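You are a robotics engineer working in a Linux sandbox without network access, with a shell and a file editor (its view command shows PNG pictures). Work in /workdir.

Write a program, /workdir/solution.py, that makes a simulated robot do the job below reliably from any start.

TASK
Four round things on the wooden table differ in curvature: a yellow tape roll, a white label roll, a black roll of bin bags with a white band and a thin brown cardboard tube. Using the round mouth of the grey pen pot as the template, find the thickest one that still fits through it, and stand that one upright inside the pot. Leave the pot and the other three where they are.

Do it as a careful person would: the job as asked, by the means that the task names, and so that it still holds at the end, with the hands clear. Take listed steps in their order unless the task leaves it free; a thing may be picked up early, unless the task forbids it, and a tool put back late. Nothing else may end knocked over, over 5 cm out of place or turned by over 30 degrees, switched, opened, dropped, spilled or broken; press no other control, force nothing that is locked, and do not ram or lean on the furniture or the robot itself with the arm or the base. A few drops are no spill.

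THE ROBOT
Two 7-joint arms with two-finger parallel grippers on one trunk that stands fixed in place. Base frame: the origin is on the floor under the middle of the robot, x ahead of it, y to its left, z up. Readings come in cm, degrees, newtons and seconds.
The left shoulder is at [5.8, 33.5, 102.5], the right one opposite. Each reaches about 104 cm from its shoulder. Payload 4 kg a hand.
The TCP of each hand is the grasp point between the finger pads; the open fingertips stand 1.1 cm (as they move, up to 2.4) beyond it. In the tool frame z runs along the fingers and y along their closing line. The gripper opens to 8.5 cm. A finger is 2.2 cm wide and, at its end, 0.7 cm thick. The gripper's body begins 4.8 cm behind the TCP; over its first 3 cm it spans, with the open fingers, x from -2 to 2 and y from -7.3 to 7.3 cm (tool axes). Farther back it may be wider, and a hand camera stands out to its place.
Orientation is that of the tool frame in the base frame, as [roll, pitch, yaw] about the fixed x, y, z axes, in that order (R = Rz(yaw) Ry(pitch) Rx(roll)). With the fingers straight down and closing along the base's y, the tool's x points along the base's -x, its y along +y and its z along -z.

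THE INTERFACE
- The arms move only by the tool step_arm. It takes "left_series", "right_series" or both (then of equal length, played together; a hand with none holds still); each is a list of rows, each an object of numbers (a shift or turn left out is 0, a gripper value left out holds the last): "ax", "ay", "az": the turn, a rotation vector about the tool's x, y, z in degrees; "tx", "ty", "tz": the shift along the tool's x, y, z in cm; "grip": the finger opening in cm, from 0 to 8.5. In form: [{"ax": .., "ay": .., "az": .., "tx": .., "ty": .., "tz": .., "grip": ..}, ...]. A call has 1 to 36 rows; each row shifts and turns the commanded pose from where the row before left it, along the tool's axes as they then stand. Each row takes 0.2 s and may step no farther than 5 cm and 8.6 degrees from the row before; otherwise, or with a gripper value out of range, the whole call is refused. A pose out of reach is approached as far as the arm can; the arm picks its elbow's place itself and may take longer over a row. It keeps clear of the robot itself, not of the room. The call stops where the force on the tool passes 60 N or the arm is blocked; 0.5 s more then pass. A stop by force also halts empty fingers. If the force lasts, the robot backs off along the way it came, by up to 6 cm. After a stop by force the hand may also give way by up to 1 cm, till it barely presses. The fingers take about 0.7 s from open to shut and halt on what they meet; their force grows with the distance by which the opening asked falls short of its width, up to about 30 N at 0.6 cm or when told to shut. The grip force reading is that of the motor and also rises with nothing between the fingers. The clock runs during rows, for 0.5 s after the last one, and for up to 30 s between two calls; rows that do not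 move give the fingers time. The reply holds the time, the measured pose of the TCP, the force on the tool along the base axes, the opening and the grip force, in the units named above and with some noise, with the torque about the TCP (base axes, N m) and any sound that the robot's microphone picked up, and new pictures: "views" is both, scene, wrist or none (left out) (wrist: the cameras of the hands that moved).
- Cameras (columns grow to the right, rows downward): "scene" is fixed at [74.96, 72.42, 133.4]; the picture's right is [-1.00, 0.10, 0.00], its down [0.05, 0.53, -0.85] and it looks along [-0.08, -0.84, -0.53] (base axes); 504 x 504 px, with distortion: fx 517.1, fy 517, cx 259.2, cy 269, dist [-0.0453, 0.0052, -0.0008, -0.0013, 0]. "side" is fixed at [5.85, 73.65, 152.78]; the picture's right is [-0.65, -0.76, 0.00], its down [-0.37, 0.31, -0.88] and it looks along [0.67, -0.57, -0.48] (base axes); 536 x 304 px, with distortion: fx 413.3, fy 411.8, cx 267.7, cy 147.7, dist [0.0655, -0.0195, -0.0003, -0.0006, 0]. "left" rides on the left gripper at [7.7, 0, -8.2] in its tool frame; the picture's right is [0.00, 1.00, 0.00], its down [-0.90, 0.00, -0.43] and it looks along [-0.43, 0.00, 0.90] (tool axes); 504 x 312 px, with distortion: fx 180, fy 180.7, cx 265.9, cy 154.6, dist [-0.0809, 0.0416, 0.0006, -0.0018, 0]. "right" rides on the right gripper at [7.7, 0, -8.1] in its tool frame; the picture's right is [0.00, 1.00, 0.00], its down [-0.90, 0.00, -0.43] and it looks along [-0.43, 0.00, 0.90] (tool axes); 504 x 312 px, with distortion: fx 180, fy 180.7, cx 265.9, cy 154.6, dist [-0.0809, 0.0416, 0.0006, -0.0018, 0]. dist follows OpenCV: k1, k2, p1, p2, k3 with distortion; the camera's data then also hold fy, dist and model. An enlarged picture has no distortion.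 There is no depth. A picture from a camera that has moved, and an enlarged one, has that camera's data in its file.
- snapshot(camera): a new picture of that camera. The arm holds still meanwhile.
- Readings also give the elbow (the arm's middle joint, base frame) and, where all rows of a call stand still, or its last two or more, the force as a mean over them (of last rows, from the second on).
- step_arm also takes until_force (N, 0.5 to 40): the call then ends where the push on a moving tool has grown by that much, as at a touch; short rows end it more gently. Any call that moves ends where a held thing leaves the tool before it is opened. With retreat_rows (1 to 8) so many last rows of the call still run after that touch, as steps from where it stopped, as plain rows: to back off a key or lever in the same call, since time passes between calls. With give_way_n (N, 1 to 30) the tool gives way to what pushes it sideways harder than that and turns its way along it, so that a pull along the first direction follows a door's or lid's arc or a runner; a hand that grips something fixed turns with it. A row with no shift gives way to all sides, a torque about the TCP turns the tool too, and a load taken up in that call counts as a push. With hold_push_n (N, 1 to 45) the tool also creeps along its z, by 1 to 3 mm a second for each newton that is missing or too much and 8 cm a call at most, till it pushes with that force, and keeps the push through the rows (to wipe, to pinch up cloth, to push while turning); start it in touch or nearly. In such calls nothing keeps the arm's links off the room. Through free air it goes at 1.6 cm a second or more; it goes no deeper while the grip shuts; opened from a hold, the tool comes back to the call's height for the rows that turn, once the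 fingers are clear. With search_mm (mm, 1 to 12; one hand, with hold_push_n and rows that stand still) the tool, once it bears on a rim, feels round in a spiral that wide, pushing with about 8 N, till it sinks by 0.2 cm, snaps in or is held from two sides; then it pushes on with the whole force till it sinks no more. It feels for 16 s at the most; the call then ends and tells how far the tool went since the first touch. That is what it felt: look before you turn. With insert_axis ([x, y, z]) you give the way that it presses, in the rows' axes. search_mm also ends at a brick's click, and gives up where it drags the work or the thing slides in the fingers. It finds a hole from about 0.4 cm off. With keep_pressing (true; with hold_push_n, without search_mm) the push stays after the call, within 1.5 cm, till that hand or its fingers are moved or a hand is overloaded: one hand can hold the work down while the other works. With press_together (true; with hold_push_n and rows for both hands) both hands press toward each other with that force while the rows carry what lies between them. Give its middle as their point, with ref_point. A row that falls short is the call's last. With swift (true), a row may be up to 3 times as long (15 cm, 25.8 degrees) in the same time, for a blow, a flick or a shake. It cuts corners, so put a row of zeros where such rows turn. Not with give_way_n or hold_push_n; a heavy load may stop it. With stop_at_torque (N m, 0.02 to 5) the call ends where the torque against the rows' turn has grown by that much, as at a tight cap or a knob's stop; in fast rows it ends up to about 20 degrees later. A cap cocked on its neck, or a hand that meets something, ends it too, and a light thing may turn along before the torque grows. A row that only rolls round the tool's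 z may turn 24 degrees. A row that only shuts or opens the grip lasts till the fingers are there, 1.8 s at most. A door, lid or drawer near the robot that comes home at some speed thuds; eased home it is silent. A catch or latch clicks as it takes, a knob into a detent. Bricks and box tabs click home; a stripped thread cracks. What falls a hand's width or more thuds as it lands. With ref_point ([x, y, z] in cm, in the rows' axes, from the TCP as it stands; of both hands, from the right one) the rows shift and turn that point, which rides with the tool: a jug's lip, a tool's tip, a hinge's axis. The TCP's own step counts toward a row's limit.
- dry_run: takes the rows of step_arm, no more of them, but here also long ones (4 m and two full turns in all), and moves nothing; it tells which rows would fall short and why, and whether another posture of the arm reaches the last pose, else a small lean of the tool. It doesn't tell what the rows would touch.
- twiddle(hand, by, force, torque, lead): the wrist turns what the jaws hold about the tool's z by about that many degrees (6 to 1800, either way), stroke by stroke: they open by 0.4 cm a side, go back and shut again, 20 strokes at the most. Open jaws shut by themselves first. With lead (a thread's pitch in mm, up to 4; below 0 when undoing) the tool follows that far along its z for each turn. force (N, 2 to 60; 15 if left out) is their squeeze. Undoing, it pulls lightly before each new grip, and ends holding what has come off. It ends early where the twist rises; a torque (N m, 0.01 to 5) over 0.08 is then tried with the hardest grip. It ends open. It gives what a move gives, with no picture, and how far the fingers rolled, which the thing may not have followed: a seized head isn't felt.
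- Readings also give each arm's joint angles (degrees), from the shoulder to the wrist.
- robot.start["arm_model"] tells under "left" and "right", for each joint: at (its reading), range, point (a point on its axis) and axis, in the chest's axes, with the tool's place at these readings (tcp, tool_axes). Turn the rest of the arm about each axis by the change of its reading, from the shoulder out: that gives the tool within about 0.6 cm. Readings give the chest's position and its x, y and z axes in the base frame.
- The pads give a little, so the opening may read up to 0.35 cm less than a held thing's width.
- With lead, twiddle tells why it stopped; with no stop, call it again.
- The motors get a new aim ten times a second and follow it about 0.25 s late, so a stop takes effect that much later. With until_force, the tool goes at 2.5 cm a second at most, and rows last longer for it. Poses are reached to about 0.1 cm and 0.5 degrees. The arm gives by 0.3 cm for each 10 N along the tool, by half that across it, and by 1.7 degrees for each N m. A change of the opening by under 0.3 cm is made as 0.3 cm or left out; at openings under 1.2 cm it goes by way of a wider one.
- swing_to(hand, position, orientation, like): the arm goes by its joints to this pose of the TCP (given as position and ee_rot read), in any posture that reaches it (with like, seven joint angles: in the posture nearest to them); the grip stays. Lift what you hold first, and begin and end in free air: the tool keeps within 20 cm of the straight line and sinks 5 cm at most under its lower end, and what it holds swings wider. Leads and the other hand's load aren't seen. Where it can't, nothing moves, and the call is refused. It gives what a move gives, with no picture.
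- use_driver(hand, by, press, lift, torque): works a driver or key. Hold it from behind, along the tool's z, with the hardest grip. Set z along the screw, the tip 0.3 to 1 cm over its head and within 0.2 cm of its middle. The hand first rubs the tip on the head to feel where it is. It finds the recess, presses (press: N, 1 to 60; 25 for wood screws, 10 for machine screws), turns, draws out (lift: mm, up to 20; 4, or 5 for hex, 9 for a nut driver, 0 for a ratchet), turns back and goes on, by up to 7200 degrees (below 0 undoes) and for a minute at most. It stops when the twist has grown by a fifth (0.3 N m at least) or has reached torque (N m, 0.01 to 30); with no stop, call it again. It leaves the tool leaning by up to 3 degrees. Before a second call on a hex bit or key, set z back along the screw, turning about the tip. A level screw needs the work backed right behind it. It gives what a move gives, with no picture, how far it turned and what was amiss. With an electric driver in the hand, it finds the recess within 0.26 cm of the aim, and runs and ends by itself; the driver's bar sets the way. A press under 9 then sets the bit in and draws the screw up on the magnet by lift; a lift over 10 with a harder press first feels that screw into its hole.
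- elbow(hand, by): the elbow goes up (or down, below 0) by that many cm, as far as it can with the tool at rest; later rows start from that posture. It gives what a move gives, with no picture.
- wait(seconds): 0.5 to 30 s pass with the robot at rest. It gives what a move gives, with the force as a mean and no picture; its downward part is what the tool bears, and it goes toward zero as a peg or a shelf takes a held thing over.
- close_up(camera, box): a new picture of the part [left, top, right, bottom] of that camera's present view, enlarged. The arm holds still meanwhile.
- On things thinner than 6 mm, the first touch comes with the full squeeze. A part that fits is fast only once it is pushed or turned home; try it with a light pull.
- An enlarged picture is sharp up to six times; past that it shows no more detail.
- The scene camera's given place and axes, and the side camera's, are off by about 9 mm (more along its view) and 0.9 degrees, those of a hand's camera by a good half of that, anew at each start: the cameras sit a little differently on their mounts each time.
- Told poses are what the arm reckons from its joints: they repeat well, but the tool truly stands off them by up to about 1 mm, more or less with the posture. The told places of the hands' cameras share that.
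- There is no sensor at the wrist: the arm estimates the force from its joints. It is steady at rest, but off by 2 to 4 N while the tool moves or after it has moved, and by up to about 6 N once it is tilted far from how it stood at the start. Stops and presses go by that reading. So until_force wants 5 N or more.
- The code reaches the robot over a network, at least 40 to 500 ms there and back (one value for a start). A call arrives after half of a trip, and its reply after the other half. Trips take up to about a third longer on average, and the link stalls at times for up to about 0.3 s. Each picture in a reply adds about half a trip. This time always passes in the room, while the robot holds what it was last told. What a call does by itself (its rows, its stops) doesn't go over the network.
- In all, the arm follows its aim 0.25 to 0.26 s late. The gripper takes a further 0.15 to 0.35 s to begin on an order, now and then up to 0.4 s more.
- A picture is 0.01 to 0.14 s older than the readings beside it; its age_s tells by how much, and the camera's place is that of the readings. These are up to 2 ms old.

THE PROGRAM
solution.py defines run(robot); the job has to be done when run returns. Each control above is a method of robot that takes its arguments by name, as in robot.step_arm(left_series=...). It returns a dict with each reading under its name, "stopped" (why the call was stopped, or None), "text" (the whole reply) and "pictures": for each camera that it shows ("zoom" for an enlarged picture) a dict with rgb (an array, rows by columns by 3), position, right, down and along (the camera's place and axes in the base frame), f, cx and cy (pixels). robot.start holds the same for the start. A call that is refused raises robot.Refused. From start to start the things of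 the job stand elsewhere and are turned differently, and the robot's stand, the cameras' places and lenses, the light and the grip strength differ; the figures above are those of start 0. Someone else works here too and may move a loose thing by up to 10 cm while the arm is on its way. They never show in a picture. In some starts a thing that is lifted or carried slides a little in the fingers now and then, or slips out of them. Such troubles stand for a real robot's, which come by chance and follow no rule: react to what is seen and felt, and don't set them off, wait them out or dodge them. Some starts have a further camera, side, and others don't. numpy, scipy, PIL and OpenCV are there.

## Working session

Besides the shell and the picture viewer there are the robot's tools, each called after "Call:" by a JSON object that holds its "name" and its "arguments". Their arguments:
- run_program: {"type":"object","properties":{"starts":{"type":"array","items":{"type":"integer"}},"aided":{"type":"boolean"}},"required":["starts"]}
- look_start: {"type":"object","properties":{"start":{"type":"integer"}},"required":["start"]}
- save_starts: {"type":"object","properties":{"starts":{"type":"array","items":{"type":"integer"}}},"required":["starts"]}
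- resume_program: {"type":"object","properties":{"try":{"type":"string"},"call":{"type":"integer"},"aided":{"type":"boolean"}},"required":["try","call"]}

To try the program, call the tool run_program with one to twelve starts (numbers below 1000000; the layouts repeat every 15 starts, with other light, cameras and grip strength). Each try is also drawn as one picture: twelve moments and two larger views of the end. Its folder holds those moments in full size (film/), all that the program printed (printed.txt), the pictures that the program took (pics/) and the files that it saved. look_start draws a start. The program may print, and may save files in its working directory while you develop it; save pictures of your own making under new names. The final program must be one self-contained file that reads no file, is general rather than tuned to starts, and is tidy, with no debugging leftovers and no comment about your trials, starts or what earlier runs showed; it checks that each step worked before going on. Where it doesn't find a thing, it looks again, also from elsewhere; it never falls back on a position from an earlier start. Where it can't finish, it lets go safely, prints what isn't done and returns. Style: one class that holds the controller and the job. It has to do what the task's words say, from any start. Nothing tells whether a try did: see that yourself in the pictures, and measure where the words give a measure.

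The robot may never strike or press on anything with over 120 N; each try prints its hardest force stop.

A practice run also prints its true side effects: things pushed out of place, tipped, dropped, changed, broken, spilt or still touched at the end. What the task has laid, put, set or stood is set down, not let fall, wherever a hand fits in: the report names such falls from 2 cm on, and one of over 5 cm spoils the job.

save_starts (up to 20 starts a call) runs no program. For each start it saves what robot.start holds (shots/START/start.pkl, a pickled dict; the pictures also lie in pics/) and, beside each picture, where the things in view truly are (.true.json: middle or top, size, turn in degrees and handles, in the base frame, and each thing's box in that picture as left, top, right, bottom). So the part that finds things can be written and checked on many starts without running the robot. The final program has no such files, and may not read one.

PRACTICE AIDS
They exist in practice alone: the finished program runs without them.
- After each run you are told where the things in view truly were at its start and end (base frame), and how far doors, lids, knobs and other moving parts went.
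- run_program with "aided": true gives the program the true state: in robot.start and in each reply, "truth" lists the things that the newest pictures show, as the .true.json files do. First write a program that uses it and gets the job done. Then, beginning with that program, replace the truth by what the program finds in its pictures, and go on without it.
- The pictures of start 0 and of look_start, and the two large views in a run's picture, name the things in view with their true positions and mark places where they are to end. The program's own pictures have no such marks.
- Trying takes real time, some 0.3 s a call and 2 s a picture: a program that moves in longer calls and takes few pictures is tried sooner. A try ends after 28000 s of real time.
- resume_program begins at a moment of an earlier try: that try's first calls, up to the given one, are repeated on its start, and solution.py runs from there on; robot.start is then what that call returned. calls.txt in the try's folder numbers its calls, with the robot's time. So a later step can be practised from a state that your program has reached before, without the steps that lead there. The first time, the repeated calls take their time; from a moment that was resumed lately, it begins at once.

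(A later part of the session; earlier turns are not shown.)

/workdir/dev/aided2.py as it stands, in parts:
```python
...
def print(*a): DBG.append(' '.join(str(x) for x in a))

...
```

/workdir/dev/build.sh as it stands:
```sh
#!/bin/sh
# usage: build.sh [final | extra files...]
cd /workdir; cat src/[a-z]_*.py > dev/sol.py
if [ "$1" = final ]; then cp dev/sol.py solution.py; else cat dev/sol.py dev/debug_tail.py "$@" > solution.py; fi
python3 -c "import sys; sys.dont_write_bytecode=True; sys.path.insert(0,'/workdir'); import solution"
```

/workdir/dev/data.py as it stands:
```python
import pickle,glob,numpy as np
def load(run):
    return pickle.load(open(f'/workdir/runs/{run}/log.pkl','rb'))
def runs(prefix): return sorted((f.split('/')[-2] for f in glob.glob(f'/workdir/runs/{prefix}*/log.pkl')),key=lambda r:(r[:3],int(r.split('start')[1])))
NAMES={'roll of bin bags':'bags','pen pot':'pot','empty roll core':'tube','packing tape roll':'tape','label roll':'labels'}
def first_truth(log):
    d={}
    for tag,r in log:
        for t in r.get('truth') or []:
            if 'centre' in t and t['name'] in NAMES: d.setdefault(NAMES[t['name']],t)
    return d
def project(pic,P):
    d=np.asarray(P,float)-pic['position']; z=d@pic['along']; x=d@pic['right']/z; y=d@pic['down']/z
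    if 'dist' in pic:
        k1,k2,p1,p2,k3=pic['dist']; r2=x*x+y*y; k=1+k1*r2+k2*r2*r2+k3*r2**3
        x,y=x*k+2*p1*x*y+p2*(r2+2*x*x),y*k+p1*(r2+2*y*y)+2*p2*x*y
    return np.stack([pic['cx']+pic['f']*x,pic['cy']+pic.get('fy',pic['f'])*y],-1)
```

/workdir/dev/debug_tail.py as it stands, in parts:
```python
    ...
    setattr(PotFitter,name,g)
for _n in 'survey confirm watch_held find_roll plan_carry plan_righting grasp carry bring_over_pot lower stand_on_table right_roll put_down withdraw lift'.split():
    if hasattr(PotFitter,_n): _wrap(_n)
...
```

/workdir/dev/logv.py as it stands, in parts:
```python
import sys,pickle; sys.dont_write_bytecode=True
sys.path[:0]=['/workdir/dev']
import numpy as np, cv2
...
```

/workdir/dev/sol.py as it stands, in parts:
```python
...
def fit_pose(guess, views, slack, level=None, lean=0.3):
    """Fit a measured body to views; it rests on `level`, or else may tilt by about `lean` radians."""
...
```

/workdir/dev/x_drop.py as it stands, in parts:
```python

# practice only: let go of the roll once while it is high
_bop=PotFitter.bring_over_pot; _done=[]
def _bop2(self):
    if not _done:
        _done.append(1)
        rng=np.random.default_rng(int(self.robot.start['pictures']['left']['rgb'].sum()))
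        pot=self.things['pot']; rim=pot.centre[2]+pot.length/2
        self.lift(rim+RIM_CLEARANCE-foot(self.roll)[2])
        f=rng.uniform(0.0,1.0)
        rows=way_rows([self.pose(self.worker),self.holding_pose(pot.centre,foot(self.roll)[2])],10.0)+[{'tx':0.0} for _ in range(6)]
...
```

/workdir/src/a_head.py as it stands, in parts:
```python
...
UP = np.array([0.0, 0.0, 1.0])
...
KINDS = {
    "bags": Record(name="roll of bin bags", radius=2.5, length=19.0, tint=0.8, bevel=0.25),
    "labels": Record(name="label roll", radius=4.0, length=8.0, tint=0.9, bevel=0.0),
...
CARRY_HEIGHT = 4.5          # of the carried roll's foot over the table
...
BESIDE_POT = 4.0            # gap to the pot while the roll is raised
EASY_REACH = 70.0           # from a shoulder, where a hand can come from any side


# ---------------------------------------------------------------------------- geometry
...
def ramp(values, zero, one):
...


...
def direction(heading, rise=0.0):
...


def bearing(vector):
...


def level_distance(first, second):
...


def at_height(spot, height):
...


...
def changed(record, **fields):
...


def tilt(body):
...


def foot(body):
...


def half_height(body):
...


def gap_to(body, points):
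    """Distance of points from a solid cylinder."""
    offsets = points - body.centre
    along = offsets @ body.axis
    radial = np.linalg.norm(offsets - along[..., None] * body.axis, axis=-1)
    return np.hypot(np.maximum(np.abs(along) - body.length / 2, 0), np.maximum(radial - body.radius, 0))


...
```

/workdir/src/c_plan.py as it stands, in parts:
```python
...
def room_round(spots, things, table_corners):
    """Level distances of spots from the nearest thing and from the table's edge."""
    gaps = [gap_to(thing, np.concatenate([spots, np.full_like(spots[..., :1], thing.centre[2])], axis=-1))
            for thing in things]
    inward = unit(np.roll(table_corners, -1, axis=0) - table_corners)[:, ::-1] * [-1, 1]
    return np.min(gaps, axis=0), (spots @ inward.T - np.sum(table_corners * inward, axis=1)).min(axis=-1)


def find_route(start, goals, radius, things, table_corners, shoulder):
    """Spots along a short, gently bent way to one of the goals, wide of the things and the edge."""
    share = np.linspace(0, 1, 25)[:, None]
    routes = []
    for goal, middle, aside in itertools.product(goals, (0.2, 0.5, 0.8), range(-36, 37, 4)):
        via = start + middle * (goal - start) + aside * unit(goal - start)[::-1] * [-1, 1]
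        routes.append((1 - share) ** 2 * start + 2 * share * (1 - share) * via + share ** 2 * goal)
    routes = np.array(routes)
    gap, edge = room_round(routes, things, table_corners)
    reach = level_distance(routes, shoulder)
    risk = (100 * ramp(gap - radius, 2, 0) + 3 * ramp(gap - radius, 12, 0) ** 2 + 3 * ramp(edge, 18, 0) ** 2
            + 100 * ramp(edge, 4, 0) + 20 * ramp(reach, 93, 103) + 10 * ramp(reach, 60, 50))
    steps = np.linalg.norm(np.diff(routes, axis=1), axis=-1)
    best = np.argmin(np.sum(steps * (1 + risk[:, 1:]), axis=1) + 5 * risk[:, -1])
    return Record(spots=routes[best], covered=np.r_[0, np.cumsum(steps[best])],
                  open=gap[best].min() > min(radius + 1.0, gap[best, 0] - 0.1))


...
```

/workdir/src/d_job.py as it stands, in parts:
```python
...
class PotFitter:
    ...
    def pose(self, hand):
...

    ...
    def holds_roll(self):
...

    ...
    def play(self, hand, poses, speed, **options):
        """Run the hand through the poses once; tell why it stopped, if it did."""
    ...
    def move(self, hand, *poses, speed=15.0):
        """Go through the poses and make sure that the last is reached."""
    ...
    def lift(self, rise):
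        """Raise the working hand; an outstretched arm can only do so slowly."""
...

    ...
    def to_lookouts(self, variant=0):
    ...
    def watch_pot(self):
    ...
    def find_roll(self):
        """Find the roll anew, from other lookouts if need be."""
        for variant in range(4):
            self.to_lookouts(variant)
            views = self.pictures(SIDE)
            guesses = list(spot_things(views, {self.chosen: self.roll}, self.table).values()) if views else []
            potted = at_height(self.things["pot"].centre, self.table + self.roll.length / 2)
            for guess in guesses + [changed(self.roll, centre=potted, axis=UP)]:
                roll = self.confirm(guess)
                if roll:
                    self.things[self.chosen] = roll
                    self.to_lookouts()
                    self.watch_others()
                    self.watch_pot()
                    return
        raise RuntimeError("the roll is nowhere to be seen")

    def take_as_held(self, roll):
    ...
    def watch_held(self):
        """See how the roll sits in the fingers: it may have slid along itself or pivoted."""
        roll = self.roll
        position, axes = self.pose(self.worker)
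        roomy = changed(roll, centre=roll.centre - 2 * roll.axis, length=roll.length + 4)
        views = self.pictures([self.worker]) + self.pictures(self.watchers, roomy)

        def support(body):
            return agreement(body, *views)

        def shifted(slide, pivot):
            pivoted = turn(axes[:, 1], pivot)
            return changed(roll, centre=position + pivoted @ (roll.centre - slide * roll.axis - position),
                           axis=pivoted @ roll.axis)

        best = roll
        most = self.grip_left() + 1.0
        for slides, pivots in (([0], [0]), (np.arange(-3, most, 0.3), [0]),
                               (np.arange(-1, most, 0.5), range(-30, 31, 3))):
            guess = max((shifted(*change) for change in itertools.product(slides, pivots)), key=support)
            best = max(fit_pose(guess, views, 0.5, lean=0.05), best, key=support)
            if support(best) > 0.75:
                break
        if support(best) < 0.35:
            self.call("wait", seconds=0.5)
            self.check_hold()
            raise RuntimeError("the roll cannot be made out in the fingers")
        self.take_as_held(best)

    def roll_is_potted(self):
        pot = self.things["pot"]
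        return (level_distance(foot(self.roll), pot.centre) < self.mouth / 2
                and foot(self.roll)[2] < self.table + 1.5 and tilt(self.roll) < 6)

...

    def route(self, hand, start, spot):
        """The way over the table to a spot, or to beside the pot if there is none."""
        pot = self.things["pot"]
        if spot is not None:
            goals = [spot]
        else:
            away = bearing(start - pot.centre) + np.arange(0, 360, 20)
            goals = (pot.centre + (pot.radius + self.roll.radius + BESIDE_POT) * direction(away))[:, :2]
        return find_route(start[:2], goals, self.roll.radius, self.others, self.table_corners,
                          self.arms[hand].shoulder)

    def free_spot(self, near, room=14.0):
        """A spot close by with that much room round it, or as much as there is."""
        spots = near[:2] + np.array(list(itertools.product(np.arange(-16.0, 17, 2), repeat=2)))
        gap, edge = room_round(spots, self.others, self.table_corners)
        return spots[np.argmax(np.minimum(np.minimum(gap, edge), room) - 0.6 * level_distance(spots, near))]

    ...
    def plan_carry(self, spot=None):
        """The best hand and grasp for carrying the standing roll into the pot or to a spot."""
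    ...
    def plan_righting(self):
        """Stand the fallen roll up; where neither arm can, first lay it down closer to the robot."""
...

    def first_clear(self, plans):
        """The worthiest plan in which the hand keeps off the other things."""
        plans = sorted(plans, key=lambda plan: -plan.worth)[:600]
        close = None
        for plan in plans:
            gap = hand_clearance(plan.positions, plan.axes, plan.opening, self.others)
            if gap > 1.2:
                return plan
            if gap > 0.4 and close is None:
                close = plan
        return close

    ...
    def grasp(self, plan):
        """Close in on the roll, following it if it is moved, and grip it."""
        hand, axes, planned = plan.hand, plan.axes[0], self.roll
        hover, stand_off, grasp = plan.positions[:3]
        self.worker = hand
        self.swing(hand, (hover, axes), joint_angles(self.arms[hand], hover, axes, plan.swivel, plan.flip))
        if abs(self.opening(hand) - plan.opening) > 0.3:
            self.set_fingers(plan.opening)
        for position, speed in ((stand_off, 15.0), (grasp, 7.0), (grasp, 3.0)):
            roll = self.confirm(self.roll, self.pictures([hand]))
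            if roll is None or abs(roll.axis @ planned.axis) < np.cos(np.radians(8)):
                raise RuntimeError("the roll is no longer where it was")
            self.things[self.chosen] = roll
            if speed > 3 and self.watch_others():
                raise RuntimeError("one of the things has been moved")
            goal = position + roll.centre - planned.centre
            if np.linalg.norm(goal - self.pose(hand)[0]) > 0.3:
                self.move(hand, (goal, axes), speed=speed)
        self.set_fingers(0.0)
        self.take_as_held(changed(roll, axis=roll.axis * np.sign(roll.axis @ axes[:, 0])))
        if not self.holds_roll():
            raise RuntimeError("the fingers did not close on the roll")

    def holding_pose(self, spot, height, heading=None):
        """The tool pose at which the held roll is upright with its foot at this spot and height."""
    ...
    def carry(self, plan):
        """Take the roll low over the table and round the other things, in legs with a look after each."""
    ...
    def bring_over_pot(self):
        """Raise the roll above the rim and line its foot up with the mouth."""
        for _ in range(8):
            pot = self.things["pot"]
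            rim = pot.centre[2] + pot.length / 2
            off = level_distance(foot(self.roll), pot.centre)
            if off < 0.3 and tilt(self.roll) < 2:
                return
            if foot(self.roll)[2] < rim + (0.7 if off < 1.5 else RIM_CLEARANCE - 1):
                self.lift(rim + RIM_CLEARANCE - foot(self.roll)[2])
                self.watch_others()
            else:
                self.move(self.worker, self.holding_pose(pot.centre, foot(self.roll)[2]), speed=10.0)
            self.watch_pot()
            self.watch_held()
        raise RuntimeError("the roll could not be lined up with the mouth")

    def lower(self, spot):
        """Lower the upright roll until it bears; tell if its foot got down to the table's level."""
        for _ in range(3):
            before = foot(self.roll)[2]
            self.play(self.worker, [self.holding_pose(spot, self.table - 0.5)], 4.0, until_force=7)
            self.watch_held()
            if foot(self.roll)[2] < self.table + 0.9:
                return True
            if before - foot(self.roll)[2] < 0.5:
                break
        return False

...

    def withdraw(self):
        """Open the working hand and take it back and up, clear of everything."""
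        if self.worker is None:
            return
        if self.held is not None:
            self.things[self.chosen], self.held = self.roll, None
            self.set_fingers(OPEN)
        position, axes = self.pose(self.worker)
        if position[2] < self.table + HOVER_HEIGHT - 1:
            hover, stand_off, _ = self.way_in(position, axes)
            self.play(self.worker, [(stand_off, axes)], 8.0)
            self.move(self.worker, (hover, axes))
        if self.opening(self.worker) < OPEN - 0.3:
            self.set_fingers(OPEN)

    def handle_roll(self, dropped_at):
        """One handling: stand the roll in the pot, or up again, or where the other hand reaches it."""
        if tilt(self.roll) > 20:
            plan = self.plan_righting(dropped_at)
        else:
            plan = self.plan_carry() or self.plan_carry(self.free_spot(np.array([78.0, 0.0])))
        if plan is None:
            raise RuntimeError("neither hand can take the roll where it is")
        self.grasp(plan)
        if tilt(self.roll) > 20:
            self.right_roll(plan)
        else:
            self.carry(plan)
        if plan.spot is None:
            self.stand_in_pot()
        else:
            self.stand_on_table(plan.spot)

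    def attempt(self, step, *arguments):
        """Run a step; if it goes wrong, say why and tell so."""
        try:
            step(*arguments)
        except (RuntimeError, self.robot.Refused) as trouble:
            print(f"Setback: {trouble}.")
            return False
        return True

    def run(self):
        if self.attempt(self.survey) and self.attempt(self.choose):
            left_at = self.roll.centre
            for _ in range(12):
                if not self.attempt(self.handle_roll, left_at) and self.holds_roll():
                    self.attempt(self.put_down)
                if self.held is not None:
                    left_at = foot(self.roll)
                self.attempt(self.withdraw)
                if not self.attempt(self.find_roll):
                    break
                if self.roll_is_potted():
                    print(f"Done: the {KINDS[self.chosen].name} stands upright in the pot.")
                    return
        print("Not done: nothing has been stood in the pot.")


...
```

```bash
cd /workdir && for s in 122 123 127; do echo == $s; awk '/^> bring_over_pot/{f=1} f' runs/009_start$s/dbg.txt | grep -vE "^> (confirm|watch)" | cut -c1-200 | head -60; done
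```

```text
== 122
> bring_over_pot 
> lower [ 75.1  -30.46  79.96]
  #61 step_arm left t=93.6 [75.23, -30.68, 102.48] q=[33, 63, -11, 60, 26, -28, -12] F=[2.3, 0.8, 4.5] w=5.67 stopped in row 4 (left hand): the force on the tool changed by as much as w 
< watch_held None <bags [ 73.94 -28.6   95.36] tilt 11.3 head -57> in tool [-7.3  -0.28 -1.83] agree 0.37 TRUE ([76.0, -28.5, 94.8], 15)
  #64 step_arm left t=99.0 [75.31, -30.7, 102.52] q=[34, 64, -11, 60, 25, -30, -11] F=[2.4, -0.1, 4.1] w=5.67 stopped in row 5 (left hand): the force on the tool changed by as much as w 
< watch_held None <bags [ 73.76 -28.18  95.58] tilt 14.7 head -58> in tool [-7.09 -0.35 -2.54] agree 0.40 TRUE ([76.0, -28.5, 94.8], 15)
< lower False 
> lift 2.0
  #67 step_arm left t=104.2 [75.26, -30.74, 104.5] q=[33, 62, -12, 60, 27, -29, -13] F=[1.9, 0.5, -1.4] w=5.35  
< confirm <pot [ 75.2  -30.5   79.96] tilt 0.0 head 92> agree [0.82] TRUE ([74.9, -30.5, 80.3], 0)
< watch_held None <bags [ 74.6  -28.81  97.32] tilt 6.0 head -120> in tool [-7.27 -0.71 -1.54] agree 0.74 TRUE ([75.5, -29.3, 96.3], 9)
> bring_over_pot 
  #71 step_arm left t=109.7 [76.28, -31.69, 104.6] q=[32, 65, -15, 55, 28, -28, -17] F=[2.7, 0.8, -0.5] w=5.35  
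< confirm <pot [ 75.19 -30.49  79.96] tilt 0.0 head 73> agree [0.85] TRUE ([74.9, -30.5, 80.3], 0)
< watch_held None <bags [ 75.59 -30.87  96.74] tilt 3.3 head -77> in tool [-7.84 -0.74 -0.91] agree 0.80 TRUE ([76.0, -30.9, 96.3], 4)
  #75 step_arm left t=113.5 [75.78, -30.84, 104.77] q=[32, 65, -15, 58, 26, -34, -15] F=[2.7, 0.3, 1.1] w=5.35  
< confirm <pot [ 75.19 -30.48  79.96] tilt 0.0 head 73> agree [0.85] TRUE ([74.9, -30.5, 80.3], 0)
< watch_held None <bags [ 75.19 -30.52  96.82] tilt 0.1 head 56> in tool [-7.89 -0.72 -0.87] agree 0.81 TRUE ([75.6, -30.6, 96.4], 0)
> lower [ 75.19 -30.48  79.96]
  #79 step_arm left t=122.1 [75.77, -30.91, 93.68] q=[32, 76, -14, 56, 25, -42, -12] F=[2.4, 0.5, 3.2] w=5.35 stopped in row 21 (left hand): the force on the tool changed by as much as  
< watch_held None <bags [ 75.57 -30.7   85.68] tilt 0.7 head 131> in tool [-7.92 -0.96 -0.6 ] agree 0.54 TRUE ([75.6, -30.6, 85.4], 1)
  #82 step_arm left t=126.9 [75.69, -30.84, 93.67] q=[32, 76, -14, 56, 25, -42, -12] F=[3.3, 1.8, 1.4] w=5.35 stopped in row 4 (left hand): the force on the tool changed by as much as w 
< watch_held None <bags [ 75.49 -30.65  85.64] tilt 0.7 head 144> in tool [-7.96 -0.91 -0.5 ] agree 0.50 TRUE ([75.6, -30.6, 85.3], 0)
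< lower False 
> lift 2.0
  #85 step_arm left t=131.6 [75.74, -30.92, 95.64] q=[32, 74, -14, 57, 25, -40, -12] F=[2.9, 0.9, -0.7] w=5.35  
< confirm <pot [ 75.19 -30.51  79.96] tilt 0.0 head 99> agree [0.93] TRUE ([74.9, -30.5, 80.3], 0)
< watch_held None <bags [ 75.36 -30.68  87.64] tilt 0.9 head 43> in tool [-7.95 -0.81 -0.63] agree 0.53 TRUE ([75.6, -30.7, 87.3], 0)
> bring_over_pot 
> lower [ 75.19 -30.51  79.96]
  #89 step_arm left t=137.6 [75.59, -30.9, 93.69] q=[32, 76, -14, 56, 24, -42, -11] F=[2.6, 2.2, 1.6] w=5.35 stopped in row 7 (left hand): the force on the tool changed by as much as w 
< watch_held None <bags [ 75.5  -30.7   85.64] tilt 1.0 head 160> in tool [-7.99 -0.94 -0.47] agree 0.55 TRUE ([75.5, -30.6, 85.4], 1)
  #92 step_arm left t=141.8 [75.54, -30.78, 93.67] q=[32, 76, -14, 57, 24, -42, -11] F=[2.8, 1.2, 3.6] w=5.35 stopped in row 3 (left hand): the force on the tool changed by as much as w 
< watch_held None <bags [ 75.44 -30.63  85.66] tilt 1.4 head 152> in tool [-7.95 -0.91 -0.39] agree 0.54 TRUE ([75.5, -30.5, 85.4], 0)
< lower False 
> lift 2.0
  #95 step_arm left t=146.2 [75.61, -30.92, 95.69] q=[32, 73, -14, 57, 24, -40, -12] F=[2.2, 0.8, -1.2] w=5.35  
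< confirm <pot [ 75.18 -30.51  79.96] tilt 0.0 head 99> agree [0.93] TRUE ([74.9, -30.5, 80.3], 0)
< watch_held None <bags [ 75.22 -30.65  87.68] tilt 0.7 head 45> in tool [-7.96 -0.76 -0.56] agree 0.51 TRUE ([75.5, -30.6, 87.3], 0)
> put_down 
  #99 step_arm left t=151.2 [75.47, -31.04, 95.66] q=[32, 73, -14, 58, 24, -40, -11] F=[2.5, 1.2, -1.5] w=5.35  
  #100 step_arm left t=153.6 [75.54, -31.06, 93.68] q=[32, 76, -14, 56, 24, -41, -11] F=[3.6, -0.6, 3.1] w=5.32 stopped in row 6 (left hand): the force on the tool changed by as much as w 
> withdraw 
  #101 step_arm left t=155.4 [75.43, -31.02, 93.7] q=[32, 75, -14, 57, 24, -41, -11] F=[2.9, -0.6, 3.0] w=8.5  
  #102 step_arm left t=158.4 [69.32, -23.12, 93.56] q=[28, 67, -14, 83, 22, -58, -5] F=[0.9, 1.8, 3.0] w=8.5  
  #103 step_arm left t=161.0 [64.57, -21.55, 108.08] q=[27, 47, -17, 95, 17, -50, -5] F=[1.8, 1.6, 0.6] w=8.5  
> find_roll 
  #104 swing_to left t=167.1 [46.99, 29.98, 119.99] q=[-10, -16, 3, 110, -32, 48, 47] F=[2.6, 1.3, 1.2] w=8.5  
< confirm <bags [ 75.88 -30.64  84.64] tilt 0.0 head -1> agree [0.65 0.42 0.67 0.53] TRUE ([75.5, -30.5, 85.3], 0)
< confirm <pot [ 75.18 -30.48  79.95] tilt 0.0 head 95> agree [0.75 0.85] TRUE ([74.9, -30.5, 80.3], 0)
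== 123
> bring_over_pot 
> lower [80.64  9.35 80.07]
  #49 step_arm right t=59.6 [80.99, 9.52, 102.4] q=[24, 54, -4, 82, 17, -42, -9] F=[-2.3, 1.7, -1.3] w=5.08 stopped in row 5 (right hand): the force on the tool changed by as much as  
< watch_held None <bags [82.94 10.84 94.32] tilt 0.7 head -56> in tool [-7.86  0.11  3.01] agree 0.76 TRUE ([82.7, 10.9, 94.8], 1)
  #52 step_arm right t=64.0 [80.83, 9.42, 102.39] q=[23, 54, -4, 83, 16, -42, -9] F=[-2.8, 1.0, -0.4] w=5.08 stopped in row 4 (right hand): the force on the tool changed by as much as  
< watch_held None <bags [82.78 10.77 94.31] tilt 0.9 head -30> in tool [-7.85  0.1   3.03] agree 0.76 TRUE ([82.5, 10.9, 94.8], 1)
< lower False 
> lift 2.0
  #55 step_arm right t=66.1 [80.98, 9.43, 104.25] q=[23, 52, -4, 82, 17, -39, -10] F=[-2.0, 1.1, -5.5] w=5.08  
< confirm None agree [] TRUE ([80.6, 9.4, 80.3], 0)
< watch_held None <bags [82.88 10.75 96.16] tilt 1.2 head -13> in tool [-7.85  0.1   3.03] agree 0.77 TRUE ([82.6, 10.9, 96.6], 1)
> bring_over_pot 
> lift 2.191645501677499
  #58 step_arm right t=68.3 [80.98, 9.48, 106.56] q=[23, 50, -5, 81, 18, -36, -10] F=[-0.9, 1.1, -5.8] w=5.08  
< confirm <pot [80.81  9.29 80.06] tilt 0.0 head 80> agree [0.88] TRUE ([80.6, 9.4, 80.3], 0)
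< watch_held None <bags [82.88 10.84 98.38] tilt 1.2 head -15> in tool [-7.94  0.06  3.05] agree 0.76 TRUE ([82.6, 10.9, 98.8], 1)
  #63 step_arm right t=71.1 [78.72, 7.93, 106.52] q=[23, 47, -4, 88, 17, -41, -8] F=[-1.2, 2.0, -5.5] w=5.08  
< confirm <pot [80.83  9.28 80.06] tilt 0.0 head 64> agree [0.84] TRUE ([80.6, 9.4, 80.3], 0)
< watch_held None <bags [80.79  9.24 98.37] tilt 0.1 head 166> in tool [-7.94  0.06  3.05] agree 0.80 TRUE ([80.6, 9.3, 98.8], 0)
> lower [80.83  9.28 80.06]
  #67 step_arm right t=79.2 [78.84, 7.99, 92.96] q=[23, 62, -3, 87, 14, -56, -4] F=[-1.1, 0.9, -2.1] w=5.08 stopped in row 25 (right hand): the force on the tool changed by as much as 
< watch_held None <bags [80.64  9.41 85.33] tilt 0.2 head 9> in tool [-7.44 -0.17  2.82] agree 0.53 TRUE ([80.7, 9.3, 85.3], 0)
< lower True 
> withdraw 
  #70 step_arm right t=82.5 [78.73, 7.96, 92.99] q=[23, 62, -3, 88, 14, -55, -4] F=[-1.2, 0.2, -1.6] w=8.53  
  #71 step_arm right t=85.2 [70.8, 2.02, 93.78] q=[20, 56, -3, 108, 16, -69, -1] F=[-1.6, 1.7, -2.9] w=8.53  
  #72 step_arm right t=87.5 [65.7, 1.81, 108.17] q=[21, 33, -6, 117, 13, -56, -2] F=[-2.0, 0.7, -3.5] w=8.53  
> find_roll 
  #73 swing_to right t=93.6 [46.96, -30.01, 120.02] q=[-9, -16, 4, 110, -32, 48, 47] F=[-0.7, -0.8, -1.7] w=8.53  
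< confirm <bags [81.01  9.16 84.67] tilt 0.1 head 20> agree [0.57 0.58 0.59 0.75] TRUE ([80.6, 9.2, 85.3], 0)
< confirm <pot [80.81  9.28 80.07] tilt 0.0 head 71> agree [0.85 0.85] TRUE ([80.6, 9.4, 80.3], 0)
== 127
> bring_over_pot 
> lower [ 80.24 -22.54  80.52]
  #117 step_arm right t=151.2 [80.3, -22.62, 103.43] q=[25, 38, 7, 94, -63, -34, 41] F=[0.3, 1.6, 6.8] w=5.33 stopped in row 4 (right hand): the force on the tool changed by as much as  
  #119 wait right t=154.0 [80.3, -22.5, 103.46] q=[25, 38, 7, 94, -64, -33, 42] F=[0.6, 1.5, 4.8] w=5.33  
! watch_held RuntimeError('the roll cannot be made out in the fingers')
! lower RuntimeError('the roll cannot be made out in the fingers')
> put_down 
  #120 step_arm right t=155.1 [80.3, -22.5, 103.46] q=[25, 38, 7, 94, -64, -33, 42] F=[0.4, 1.5, 4.8] w=5.33  
  #121 step_arm right t=156.2 [80.29, -22.5, 103.46] q=[25, 38, 7, 94, -64, -33, 43] F=[0.4, 1.6, 4.9] w=5.33  
  #122 step_arm right t=157.7 [80.34, -22.62, 103.46] q=[25, 38, 7, 94, -64, -33, 42] F=[0.7, 1.5, 3.9] w=5.33 stopped in row 4 (right hand): the force on the tool changed by as much as  
> withdraw 
  #123 step_arm right t=159.2 [80.34, -22.58, 103.4] q=[25, 38, 7, 94, -64, -33, 42] F=[0.9, 1.4, 3.0] w=8.51  
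  #124 step_arm right t=162.0 [71.17, -20.3, 106.93] q=[32, 28, 6, 107, -69, -39, 44] F=[1.1, 1.2, 3.3] w=8.51  
  #125 step_arm right t=163.5 [66.47, -18.95, 108.61] q=[37, 22, 5, 112, -74, -44, 46] F=[0.2, 0.5, 2.2] w=8.51  
> find_roll 
  #126 swing_to right t=169.0 [46.95, -30.0, 120.08] q=[-10, -16, 3, 110, -32, 48, 47] F=[-0.6, 1.8, 2.5] w=8.51  
< confirm <bags [ 79.82 -19.7   85.51] tilt 0.7 head -34> agree [0.59 0.53 0.74 0.73] TRUE ([79.9, -19.7, 85.3], 0)
< confirm <pot [ 79.95 -20.79  80.52] tilt 0.0 head 77> agree [0.69 0.82] TRUE ([79.9, -20.7, 80.3], 0)
< confirm <pot [ 79.96 -20.81  80.52] tilt 0.0 head 73> agree [0.69 0.82] TRUE ([79.9, -20.7, 80.3], 0)
```

```bash
cd /workdir && python3 - <<'EOF'
p='src/c_plan.py'; s=open(p).read()
s=s.replace('''def find_route(start, goals, radius, things, table_corners, shoulder):
    """Spots along a short, gently bent way to one of the goals, wide of the things and the edge."""
''','''def find_route(start, goals, drawbacks, radius, things, table_corners, shoulder):
    """Spots along a short, gently bent way to one of the goals, wide of the things and the edge.

    A goal's drawback counts like so many cm of way.
    """
''')
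s=s.replace('''    best = np.argmin(np.sum(steps * (1 + risk[:, 1:]), axis=1) + 5 * risk[:, -1])
''','''    best = np.argmin(np.sum(steps * (1 + risk[:, 1:]), axis=1) + 5 * risk[:, -1]
                     + np.repeat(drawbacks, len(routes) // len(goals)))
''')
open(p,'w').write(s)

p='src/d_job.py'; s=open(p).read()
a=s.index('    def route(self, hand, start, spot):'); b=s.index('    def free_spot(')
s=s[:a]+'''    def route(self, hand, start, spot):
        """The way over the table to a spot, or else to where beside the pot a fall does least harm."""
        pot, shoulder = self.things["pot"], self.arms[hand].shoulder
        goals, drawbacks = [spot], [0.0]
        if spot is None:
            away = bearing(start - pot.centre) + np.arange(0, 360, 20)
            goals = (pot.centre + (pot.radius + self.roll.radius + BESIDE_POT) * direction(away))[:, :2]
            gap, edge = room_round(goals, [body for body in self.others if body is not pot], self.table_corners)
            drawbacks = 25 * (ramp(gap, 22, 4) + ramp(edge, 22, 4) + ramp(level_distance(goals, shoulder), 72, 95))
        return find_route(start[:2], goals, drawbacks, self.roll.radius, self.others, self.table_corners, shoulder)

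'''+s[b:]
s=s.replace("room) - 0.6 * level_distance(spots, near)","room) - 0.45 * level_distance(spots, near)")
s=s.replace('''            best = max(fit_pose(guess, views, 0.5, lean=0.05), best, key=support)
            if support(best) > 0.75:
                break
''','''            best = max(fit_pose(guess, views, 0.5, lean=0.05), best, key=support)
            if support(best) > 0.75:
                break
        for _ in range(2 if support(best) < 0.5 else 0):
            best = max(fit_pose(best, views, 2.0), best, key=support)
''')
s=s.replace("foot(self.roll)[2] < self.table + 1.5 and tilt(self.roll) < 6","self.headway() < 2 and tilt(self.roll) < 8")
s=s.replace('''    def roll_is_potted(self):''','''    def headway(self):
        """The height of the roll's lowest point over the table."""
        return self.roll.centre[2] - half_height(self.roll) - self.table

    def roll_is_potted(self):''')
s=s.replace('''                if roll:
                    self.things[self.chosen] = roll
                    self.to_lookouts()
''','''                if roll:
                    self.things[self.chosen] = head_first(roll, self.roll)
                    self.to_lookouts()
''')
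s=s.replace("self.take_as_held(changed(roll, axis=roll.axis * np.sign(roll.axis @ axes[:, 0])))","self.take_as_held(roll)")
a=s.index('    def lower(self, spot):'); b=s.index('    def withdraw(self):')
s=s[:a]+'''    def touch_down(self):
        position, axes = self.pose(self.worker)
        self.play(self.worker, [(position - (self.headway() + 0.7) * UP, axes)], 4.0, until_force=7)

    def lower(self):
        """Lower the roll until it bears; tell if it got down to the table's level."""
        for _ in range(3):
            before = self.headway()
            self.touch_down()
            self.watch_held()
            if self.headway() < 1.5:
                return True
            if before - self.headway() < 0.5:
                break
        return False

    def stand_in_pot(self):
        for _ in range(3):
            self.bring_over_pot()
            if self.lower():
                return
            self.lift(2.0)
            self.watch_pot()
            self.watch_held()
        raise RuntimeError("the roll does not go down into the pot")

    def set_on_table(self):
        if 2 < tilt(self.roll) < 45:
            self.move(self.worker, self.holding_pose(self.roll.centre, self.table + CARRY_HEIGHT), speed=8.0)
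            self.watch_held()
        if not self.lower():
            raise RuntimeError("the roll does not go down onto the table")

    def turn_roll(self, plan):
        """Lift the fallen roll a little and turn it as planned."""
        self.lift(plan.positions[3][2] - plan.positions[2][2])
        self.move(self.worker, *zip(plan.positions[4:-3], plan.axes[4:-3]), speed=12.0)
        self.watch_held()

    def put_down(self):
        """Set down a roll that is still held after a step went wrong."""
        if tilt(self.roll) < 30:
            self.play(self.worker, [self.holding_pose(foot(self.roll), foot(self.roll)[2])], 6.0)
        roll = self.roll
        aside = at_height(self.free_spot(roll.centre, roll.radius + 2.5) - roll.centre[:2], 0.0)
        if aside.any() and gap_to(self.things["pot"], foot(roll) + UP) > 0:
            position, axes = self.pose(self.worker)
            self.play(self.worker, [(position + 2 * UP, axes), (position + 2 * UP + aside, axes)], 6.0)
        self.touch_down()

'''+s[b:]
a=s.index('    def handle_roll(self, dropped_at):'); b=s.index('    def attempt(')
s=s[:a]+'''    def handle_roll(self, plan):
        self.grasp(plan)
        if tilt(self.roll) > 20:
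            self.turn_roll(plan)
        else:
            self.carry(plan)
        if plan.spot is None:
            self.stand_in_pot()
        else:
            self.set_on_table()

'''+s[b:]
s=s.replace('''    def first_clear(self, plans):''','''    def plan_next(self):
        """The next handling: into the pot, or up on its foot, or to where the other hand reaches it."""
        if tilt(self.roll) > 20:
            return self.plan_righting()
        return self.plan_carry() or self.plan_carry(self.free_spot(np.array([EASY_REACH + 8, 0.0])))

    def first_clear(self, plans):''')
a=s.index('            left_at = self.roll.centre'); b=s.index('                self.attempt(self.withdraw)')
s=s[:a]+'''            for _ in range(MOST_HANDLINGS):
                plan = self.plan_next()
                if plan is None:
                    print("Setback: neither hand can take the roll where it is.")
                    break
                if not self.attempt(self.handle_roll, plan) and self.holds_roll():
                    self.attempt(self.put_down)
'''+s[b:]
open(p,'w').write(s)

p='src/a_head.py'; s=open(p).read()
s=s.replace('''def gap_to(body, points):''','''def head_first(body, before):
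    """The body with its axis from foot to head; one that has toppled has fallen away from its foot."""
    if tilt(body) < 70:
        headward = UP
    else:
        headward = before.axis if tilt(before) > 45 else (body.centre - foot(before)) * [1, 1, 0]
    return changed(body, axis=body.axis if body.axis @ headward >= 0 else -body.axis)


def gap_to(body, points):''')
s=s.replace("where a hand can come from any side\n","where a hand can come from any side\nMOST_HANDLINGS = 25\n")
open(p,'w').write(s)
p='src/c_plan.py'; s=open(p).read()
s=s.replace("return np.min(gaps, axis=0), (spots","return np.min(gaps, axis=0, initial=np.inf), (spots")
open(p,'w').write(s)
EOF
sed -i "s/stand_on_table right_roll/set_on_table turn_roll/" dev/debug_tail.py
cat > dev/moved.py <<'EOF'
import sys; sys.path.insert(0,'/workdir/dev')
from data import *
for r in sum((runs(p) for p in sys.argv[1:]),[]):
    log=load(r); first={}; said=set(); gripped=False
    for i,(c,rep) in enumerate(log):
        if min(rep.get('left_width',9),rep.get('right_width',9))<7: gripped=True
        for t in rep.get('truth') or []:
            if 'centre' not in t: continue
            n=t['name']; first.setdefault(n,t['centre'])
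            if n=='roll of bin bags' and gripped: continue
            if np.linalg.norm(np.subtract(t['centre'],first[n]))>0.8 and n not in said:
                said.add(n); print(r,i,n,first[n],t['centre'])
EOF
python3 dev/moved.py 00
```

```text
005_start8 31 pen pot [85.2, -26.4, 80.3] [86.0, -33.2, 80.3]
006_start1 96 pen pot [82.0, -11.3, 80.3] [83.9, -11.3, 80.3]
009_start121 61 pen pot [82.0, -11.3, 80.3] [81.8, -12.5, 80.3]
009_start124 60 pen pot [80.3, -12.6, 80.3] [80.1, -13.9, 80.3]
009_start126 56 packing tape roll [103.7, -7.7, 77.8] [110.0, -8.8, 77.8]
009_start127 124 pen pot [80.2, -22.4, 80.3] [79.9, -20.7, 80.3]
```

```bash
cd /workdir && sed -i 's/if off < 0.3 and tilt/if off < 0.25 and tilt/' src/d_job.py && dev/build.sh dev/x_drop.py && cd dev && python3 t_plan.py
```

```text
0 0.1s left worth 1.3 pitch 5 skew -15 0 [98.7 85.6 87.6] [ 16.  84.   0.  35.  45. -31. -38.] route 16 gap 4.0 edge 25.6 True clear 2.6
1 0.1s left worth 14.0 pitch 15 skew -45 -30 [62.6 87.3 88. ] [-26.  55.   0. 102.  79. -69. -23.] route 41 gap 10.0 edge 8.6 True clear 2.9
2 0.1s left worth 9.6 pitch 10 skew 0 -30 [88.6 90.7 94.1] [ 13.  66.   0.  75.   0. -42.   0.] route 38 gap 7.0 edge 20.1 True clear 2.8
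3 0.1s right worth 18.2 pitch 5 skew 0 0 [88.9 88.7 85.9] [ 37.  69.   0.  74.   0. -49.   0.] route 1 gap 15.1 edge 24.5 True clear 2.5
4 0.1s left worth 15.2 pitch 20 skew -45 -30 [69.  84.9 87.7] [-24.  56.   0.  90.  84. -61. -37.] route 38 gap 11.1 edge 20.2 True clear 2.8
5 0.1s left worth 19.3 pitch 10 skew 0 0 [87.5 78.7 84.7] [  1.  65.   0.  78.   0. -43.   0.] route 13 gap 11.8 edge 26.9 True clear 2.8
6 0.1s right worth 18.0 pitch 15 skew -15 -15 [87.  81.  81.4] [ 31.  64.   0.  75. -37. -38.  24.] route 8 gap 9.7 edge 24.8 True clear 2.9
7 0.1s left worth 13.6 pitch 15 skew -30 -30 [79.1 85.  93. ] [-12.  61.   0.  83.  60. -53. -32.] route 42 gap 9.5 edge 21.3 True clear 3.0
8 0.1s right worth 17.1 pitch 20 skew 30 30 [92.1 79.4 79.7] [ 29.  74.   0.  43.  89. -39. -72.] route 45 gap 10.3 edge 14.7 True clear 2.8
9 0.1s right worth 15.2 pitch 20 skew 30 45 [88.7 73.8 67.6] [  3.  69.   0.  56.  80. -40. -60.] route 16 gap 9.9 edge 16.5 True clear 2.8
10 0.1s right worth 18.1 pitch 10 skew 0 0 [83.3 80.1 82. ] [ 39.  62.   0.  88.   0. -50.   0.] route 38 gap 9.7 edge 11.0 True clear 2.8
11 0.1s right worth 12.8 pitch 20 skew 45 60 [68.1 64.4 54.3] [ 12.  55.   0.  91.  83. -62. -35.] route 53 gap 9.2 edge 3.7 True clear 2.9
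12 0.1s right worth 18.2 pitch 5 skew 0 0 [92.  84.7 87.9] [ 29.  72.   0.  66.   0. -43.   0.] route 19 gap 9.6 edge 24.6 True clear 2.6
13 0.1s right worth 8.0 pitch 5 skew 15 0 [97.  77.3 84.3] [ 23.  80.   0.  43.  40. -35. -33.] route 46 gap 9.2 edge 23.8 True clear 2.6
14 0.1s right worth 14.8 pitch 20 skew 45 45 [72.8 70.4 64.5] [ -7.  59.   0.  81.  85. -60. -43.] route 4 gap 13.2 edge 21.2 True clear 1.7
```

Call:
{"name": "run_program", "arguments": {"starts": [120,122,126,127,128,129,133,134,136,138,140,145], "aided": true}}

```text
start 120: the program ran to its end; ended at 257 s after 176 calls; force stops 0; side effects: none; picture: runs/010_start120/film.png
truly, at the start (base frame, cm): roll of bin bags middle [97.1, -4.0, 84.9], turned 26.0 degrees; pen pot top [91.7, 16.6, 75.8], turned 88.0 degrees; empty roll core middle [70.5, 5.1, 77.0], turned -88.0 degrees
truly, at the end (base frame, cm): roll of bin bags middle [91.7, 16.5, 85.3], turned 120.0 degrees; pen pot top [91.7, 16.6, 75.8], turned 88.0 degrees
The mouth is 7.6 cm wide; the roll of bin bags 5.0, the label roll 8.2, the tape roll 10.8, the cardboard tube 3.1.
The thickest that fits is the roll of bin bags.
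Setback: the roll has slid down in the fingers.
drop at 3 8
Setback: the roll slipped out of the fingers.
Done: the roll of bin bags stands upright in the pot.

start 122: the program ran to its end; ended at 148 s after 94 calls; force stops 0; side effects: none; picture: runs/010_start122/film.png
truly, at the start (base frame, cm): roll of bin bags middle [92.3, 14.1, 84.9], turned 142.0 degrees; pen pot top [74.8, -30.5, 75.8], turned -40.0 degrees; empty roll core middle [67.6, 0.7, 77.0], turned -90.0 degrees; pen pot middle [74.8, -30.5, 80.3], turned -40.0 degrees
truly, at the end (base frame, cm): roll of bin bags middle [75.4, -30.4, 85.3], turned 88.0 degrees; pen pot top [74.8, -30.4, 75.8], turned -40.0 degrees
The mouth is 7.5 cm wide; the roll of bin bags 5.1, the label roll 8.2, the tape roll 10.7, the cardboard tube 3.1.
The thickest that fits is the roll of bin bags.
drop at 3 8
Done: the roll of bin bags stands upright in the pot.

start 126: the program ran to its end; ended at 98 s after 71 calls; force stops 0; side effects: none; picture: runs/010_start126/film.png
truly, at the start (base frame, cm): roll of bin bags middle [86.4, 0.5, 84.9], turned -95.0 degrees; pen pot top [85.9, -16.2, 75.8], turned 157.0 degrees; empty roll core middle [66.4, -9.7, 77.0], turned -95.0 degrees
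truly, at the end (base frame, cm): roll of bin bags middle [94.7, -11.8, 78.0], turned -109.0 degrees; pen pot top [85.9, -16.4, 75.8], turned 157.0 degrees
The mouth is 7.5 cm wide; the roll of bin bags 5.1, the label roll 8.2, the tape roll 10.7, the cardboard tube 3.1.
The thickest that fits is the roll of bin bags.
drop at 2 9
Setback: the roll slipped out of the fingers.
Setback: neither hand can take the roll where it is.
Not done: nothing has been stood in the pot.

start 127: the program ran to its end; ended at 120 s after 105 calls; force stops 0; side effects: none; picture: runs/010_start127/film.png
truly, at the start (base frame, cm): roll of bin bags middle [84.8, 28.7, 84.9], turned 130.0 degrees; pen pot top [80.2, -22.4, 75.8], turned -166.0 degrees; empty roll core middle [63.7, 3.8, 77.0], turned -85.0 degrees; pen pot middle [80.2, -22.4, 80.3], turned -166.0 degrees
truly, at the end (base frame, cm): roll of bin bags middle [80.7, -21.9, 85.3], turned 92.0 degrees; pen pot top [80.2, -21.9, 75.8], turned -172.0 degrees
The mouth is 7.6 cm wide; the roll of bin bags 5.2, the label roll 8.2, the tape roll 10.8, the cardboard tube 3.1.
The thickest that fits is the roll of bin bags.
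drop at 4 8
Done: the roll of bin bags stands upright in the pot.

start 128: the program ran to its end; ended at 257 s after 190 calls; force stops 0; side effects: none; picture: runs/010_start128/film.png
truly, at the start (base frame, cm): roll of bin bags middle [75.5, 26.8, 84.9], turned 161.0 degrees; pen pot top [85.3, -26.4, 75.8], turned 165.0 degrees; empty roll core middle [68.1, -6.0, 77.0], turned -93.0 degrees
truly, at the end (base frame, cm): roll of bin bags middle [96.4, -14.6, 78.0], turned 116.0 degrees; pen pot top [85.3, -26.4, 75.8], turned 165.0 degrees
The mouth is 7.5 cm wide; the roll of bin bags 5.1, the label roll 8.2, the tape roll 10.8, the cardboard tube 3.1.
The thickest that fits is the roll of bin bags.
Setback: the roll has slid down in the fingers.
Setback: the roll has slid down in the fingers.
Setback: the roll has slid down in the fingers.
Setback: the roll has slid down in the fingers.
drop at 0 8
Setback: the roll slipped out of the fingers.
Setback: neither hand can take the roll where it is.
Not done: nothing has been stood in the pot.

start 129: the program ran to its end; ended at 246 s after 172 calls; force stops 0; side effects: none; picture: runs/010_start129/film.png
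truly, at the start (base frame, cm): roll of bin bags middle [91.1, -9.7, 84.9], turned 178.0 degrees; pen pot top [69.2, -10.4, 75.8], turned -166.0 degrees; pen pot middle [69.2, -10.4, 80.3], turned -166.0 degrees; empty roll core middle [71.2, -0.2, 77.0], turned -94.0 degrees
truly, at the end (base frame, cm): roll of bin bags middle [69.3, -10.4, 85.3], turned -125.0 degrees; pen pot top [69.2, -10.4, 75.8], turned -166.0 degrees
The mouth is 7.6 cm wide; the roll of bin bags 5.1, the label roll 8.2, the tape roll 10.8, the cardboard tube 3.1.
The thickest that fits is the roll of bin bags.
drop at 0 8
Setback: the roll slipped out of the fingers.
Done: the roll of bin bags stands upright in the pot.

start 133: the program ran to its end; ended at 134 s after 125 calls; force stops 0; side effects: none; picture: runs/010_start133/film.png
truly, at the start (base frame, cm): roll of bin bags middle [89.8, 14.8, 84.9], turned -163.0 degrees; pen pot top [89.7, -39.3, 75.8], turned 96.0 degrees; empty roll core middle [70.7, -5.9, 77.0], turned -96.0 degrees
truly, at the end (base frame, cm): roll of bin bags middle [89.1, -38.4, 85.3], turned 171.0 degrees; pen pot top [89.6, -39.2, 75.8], turned 96.0 degrees
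The mouth is 7.6 cm wide; the roll of bin bags 5.2, the label roll 8.3, the tape roll 10.8, the cardboard tube 3.1.
The thickest that fits is the roll of bin bags.
drop at 2 8
Setback: the roll slipped out of the fingers.
Done: the roll of bin bags stands upright in the pot.

start 134: the program ran to its end; ended at 216 s after 172 calls; force stops 0; side effects: none; picture: runs/010_start134/film.png
truly, at the start (base frame, cm): roll of bin bags middle [76.6, -15.8, 84.9], turned 114.0 degrees; pen pot top [70.3, -28.8, 75.8], turned 48.0 degrees; empty roll core middle [63.0, -1.7, 77.0], turned -91.0 degrees; pen pot middle [70.3, -28.8, 80.3], turned 48.0 degrees
truly, at the end (base frame, cm): roll of bin bags middle [70.4, -28.9, 85.3], turned 160.0 degrees; pen pot top [70.3, -28.8, 75.8], turned 48.0 degrees
The mouth is 7.6 cm wide; the roll of bin bags 5.2, the label roll 8.2, the tape roll 10.8, the cardboard tube 3.1.
The thickest that fits is the roll of bin bags.
drop at 3 8
Setback: the roll slipped out of the fingers.
Done: the roll of bin bags stands upright in the pot.

start 136: the program ran to its end; ended at 179 s after 148 calls; force stops 0; side effects: none; picture: runs/010_start136/film.png
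truly, at the start (base frame, cm): roll of bin bags middle [68.8, 31.9, 84.9], turned -42.0 degrees; pen pot top [82.0, -11.3, 75.8], turned 46.0 degrees; empty roll core middle [70.2, 4.0, 77.0], turned -88.0 degrees; pen pot middle [82.0, -11.3, 80.3], turned 46.0 degrees
truly, at the end (base frame, cm): roll of bin bags middle [81.7, -11.6, 85.3], turned -50.0 degrees; pen pot top [82.0, -11.3, 75.8], turned 46.0 degrees
The mouth is 7.6 cm wide; the roll of bin bags 5.2, the label roll 8.2, the tape roll 10.8, the cardboard tube 3.1.
The thickest that fits is the roll of bin bags.
drop at 0 8
Setback: the roll slipped out of the fingers.
Setback: the roll has slid down in the fingers.
Done: the roll of bin bags stands upright in the pot.

start 138: the program ran to its end; ended at 98 s after 81 calls; force stops 0; side effects: none; picture: runs/010_start138/film.png
truly, at the start (base frame, cm): roll of bin bags middle [76.9, 20.1, 84.9], turned 173.0 degrees; pen pot top [80.4, 9.5, 75.8], turned -174.0 degrees; empty roll core middle [62.8, 3.4, 77.0], turned -85.0 degrees
truly, at the end (base frame, cm): roll of bin bags middle [80.4, 9.3, 85.3], turned 170.0 degrees; pen pot top [80.3, 9.5, 75.8], turned -174.0 degrees
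The mouth is 7.6 cm wide; the roll of bin bags 5.2, the label roll 8.2, the tape roll 10.8, the cardboard tube 3.1.
The thickest that fits is the roll of bin bags.
drop at 5 9
Done: the roll of bin bags stands upright in the pot.

start 140: the program ran to its end; ended at 167 s after 140 calls; force stops 0; side effects: none; picture: runs/010_start140/film.png
truly, at the start (base frame, cm): roll of bin bags middle [93.6, 31.7, 84.9], turned 121.0 degrees; pen pot top [88.5, 13.9, 75.8], turned -128.0 degrees; empty roll core middle [64.7, 5.4, 77.0], turned -85.0 degrees
truly, at the end (base frame, cm): roll of bin bags middle [89.0, 13.1, 85.3], turned 148.0 degrees; pen pot top [89.0, 13.2, 75.8], turned -131.0 degrees
The mouth is 7.5 cm wide; the roll of bin bags 5.1, the label roll 8.2, the tape roll 10.8, the cardboard tube 3.1.
The thickest that fits is the roll of bin bags.
drop at 0 8
Setback: the roll slipped out of the fingers.
Done: the roll of bin bags stands upright in the pot.

start 145: the program ran to its end; ended at 347 s after 185 calls; force stops 0; side effects: none; picture: runs/010_start145/film.png
truly, at the start (base frame, cm): roll of bin bags middle [70.5, 19.1, 84.9], turned 50.0 degrees; pen pot top [87.1, -22.2, 75.8], turned -90.0 degrees; empty roll core middle [68.8, 0.2, 77.0], turned -89.0 degrees; pen pot middle [87.1, -22.2, 80.3], turned -90.0 degrees
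truly, at the end (base frame, cm): roll of bin bags middle [87.0, -22.1, 85.3], turned -2.0 degrees; pen pot top [87.1, -22.2, 75.8], turned -90.0 degrees
The mouth is 7.6 cm wide; the roll of bin bags 5.2, the label roll 8.2, the tape roll 10.7, the cardboard tube 3.1.
The thickest that fits is the roll of bin bags.
drop at 0 8
Setback: the roll slipped out of the fingers.
Done: the roll of bin bags stands upright in the pot.
```

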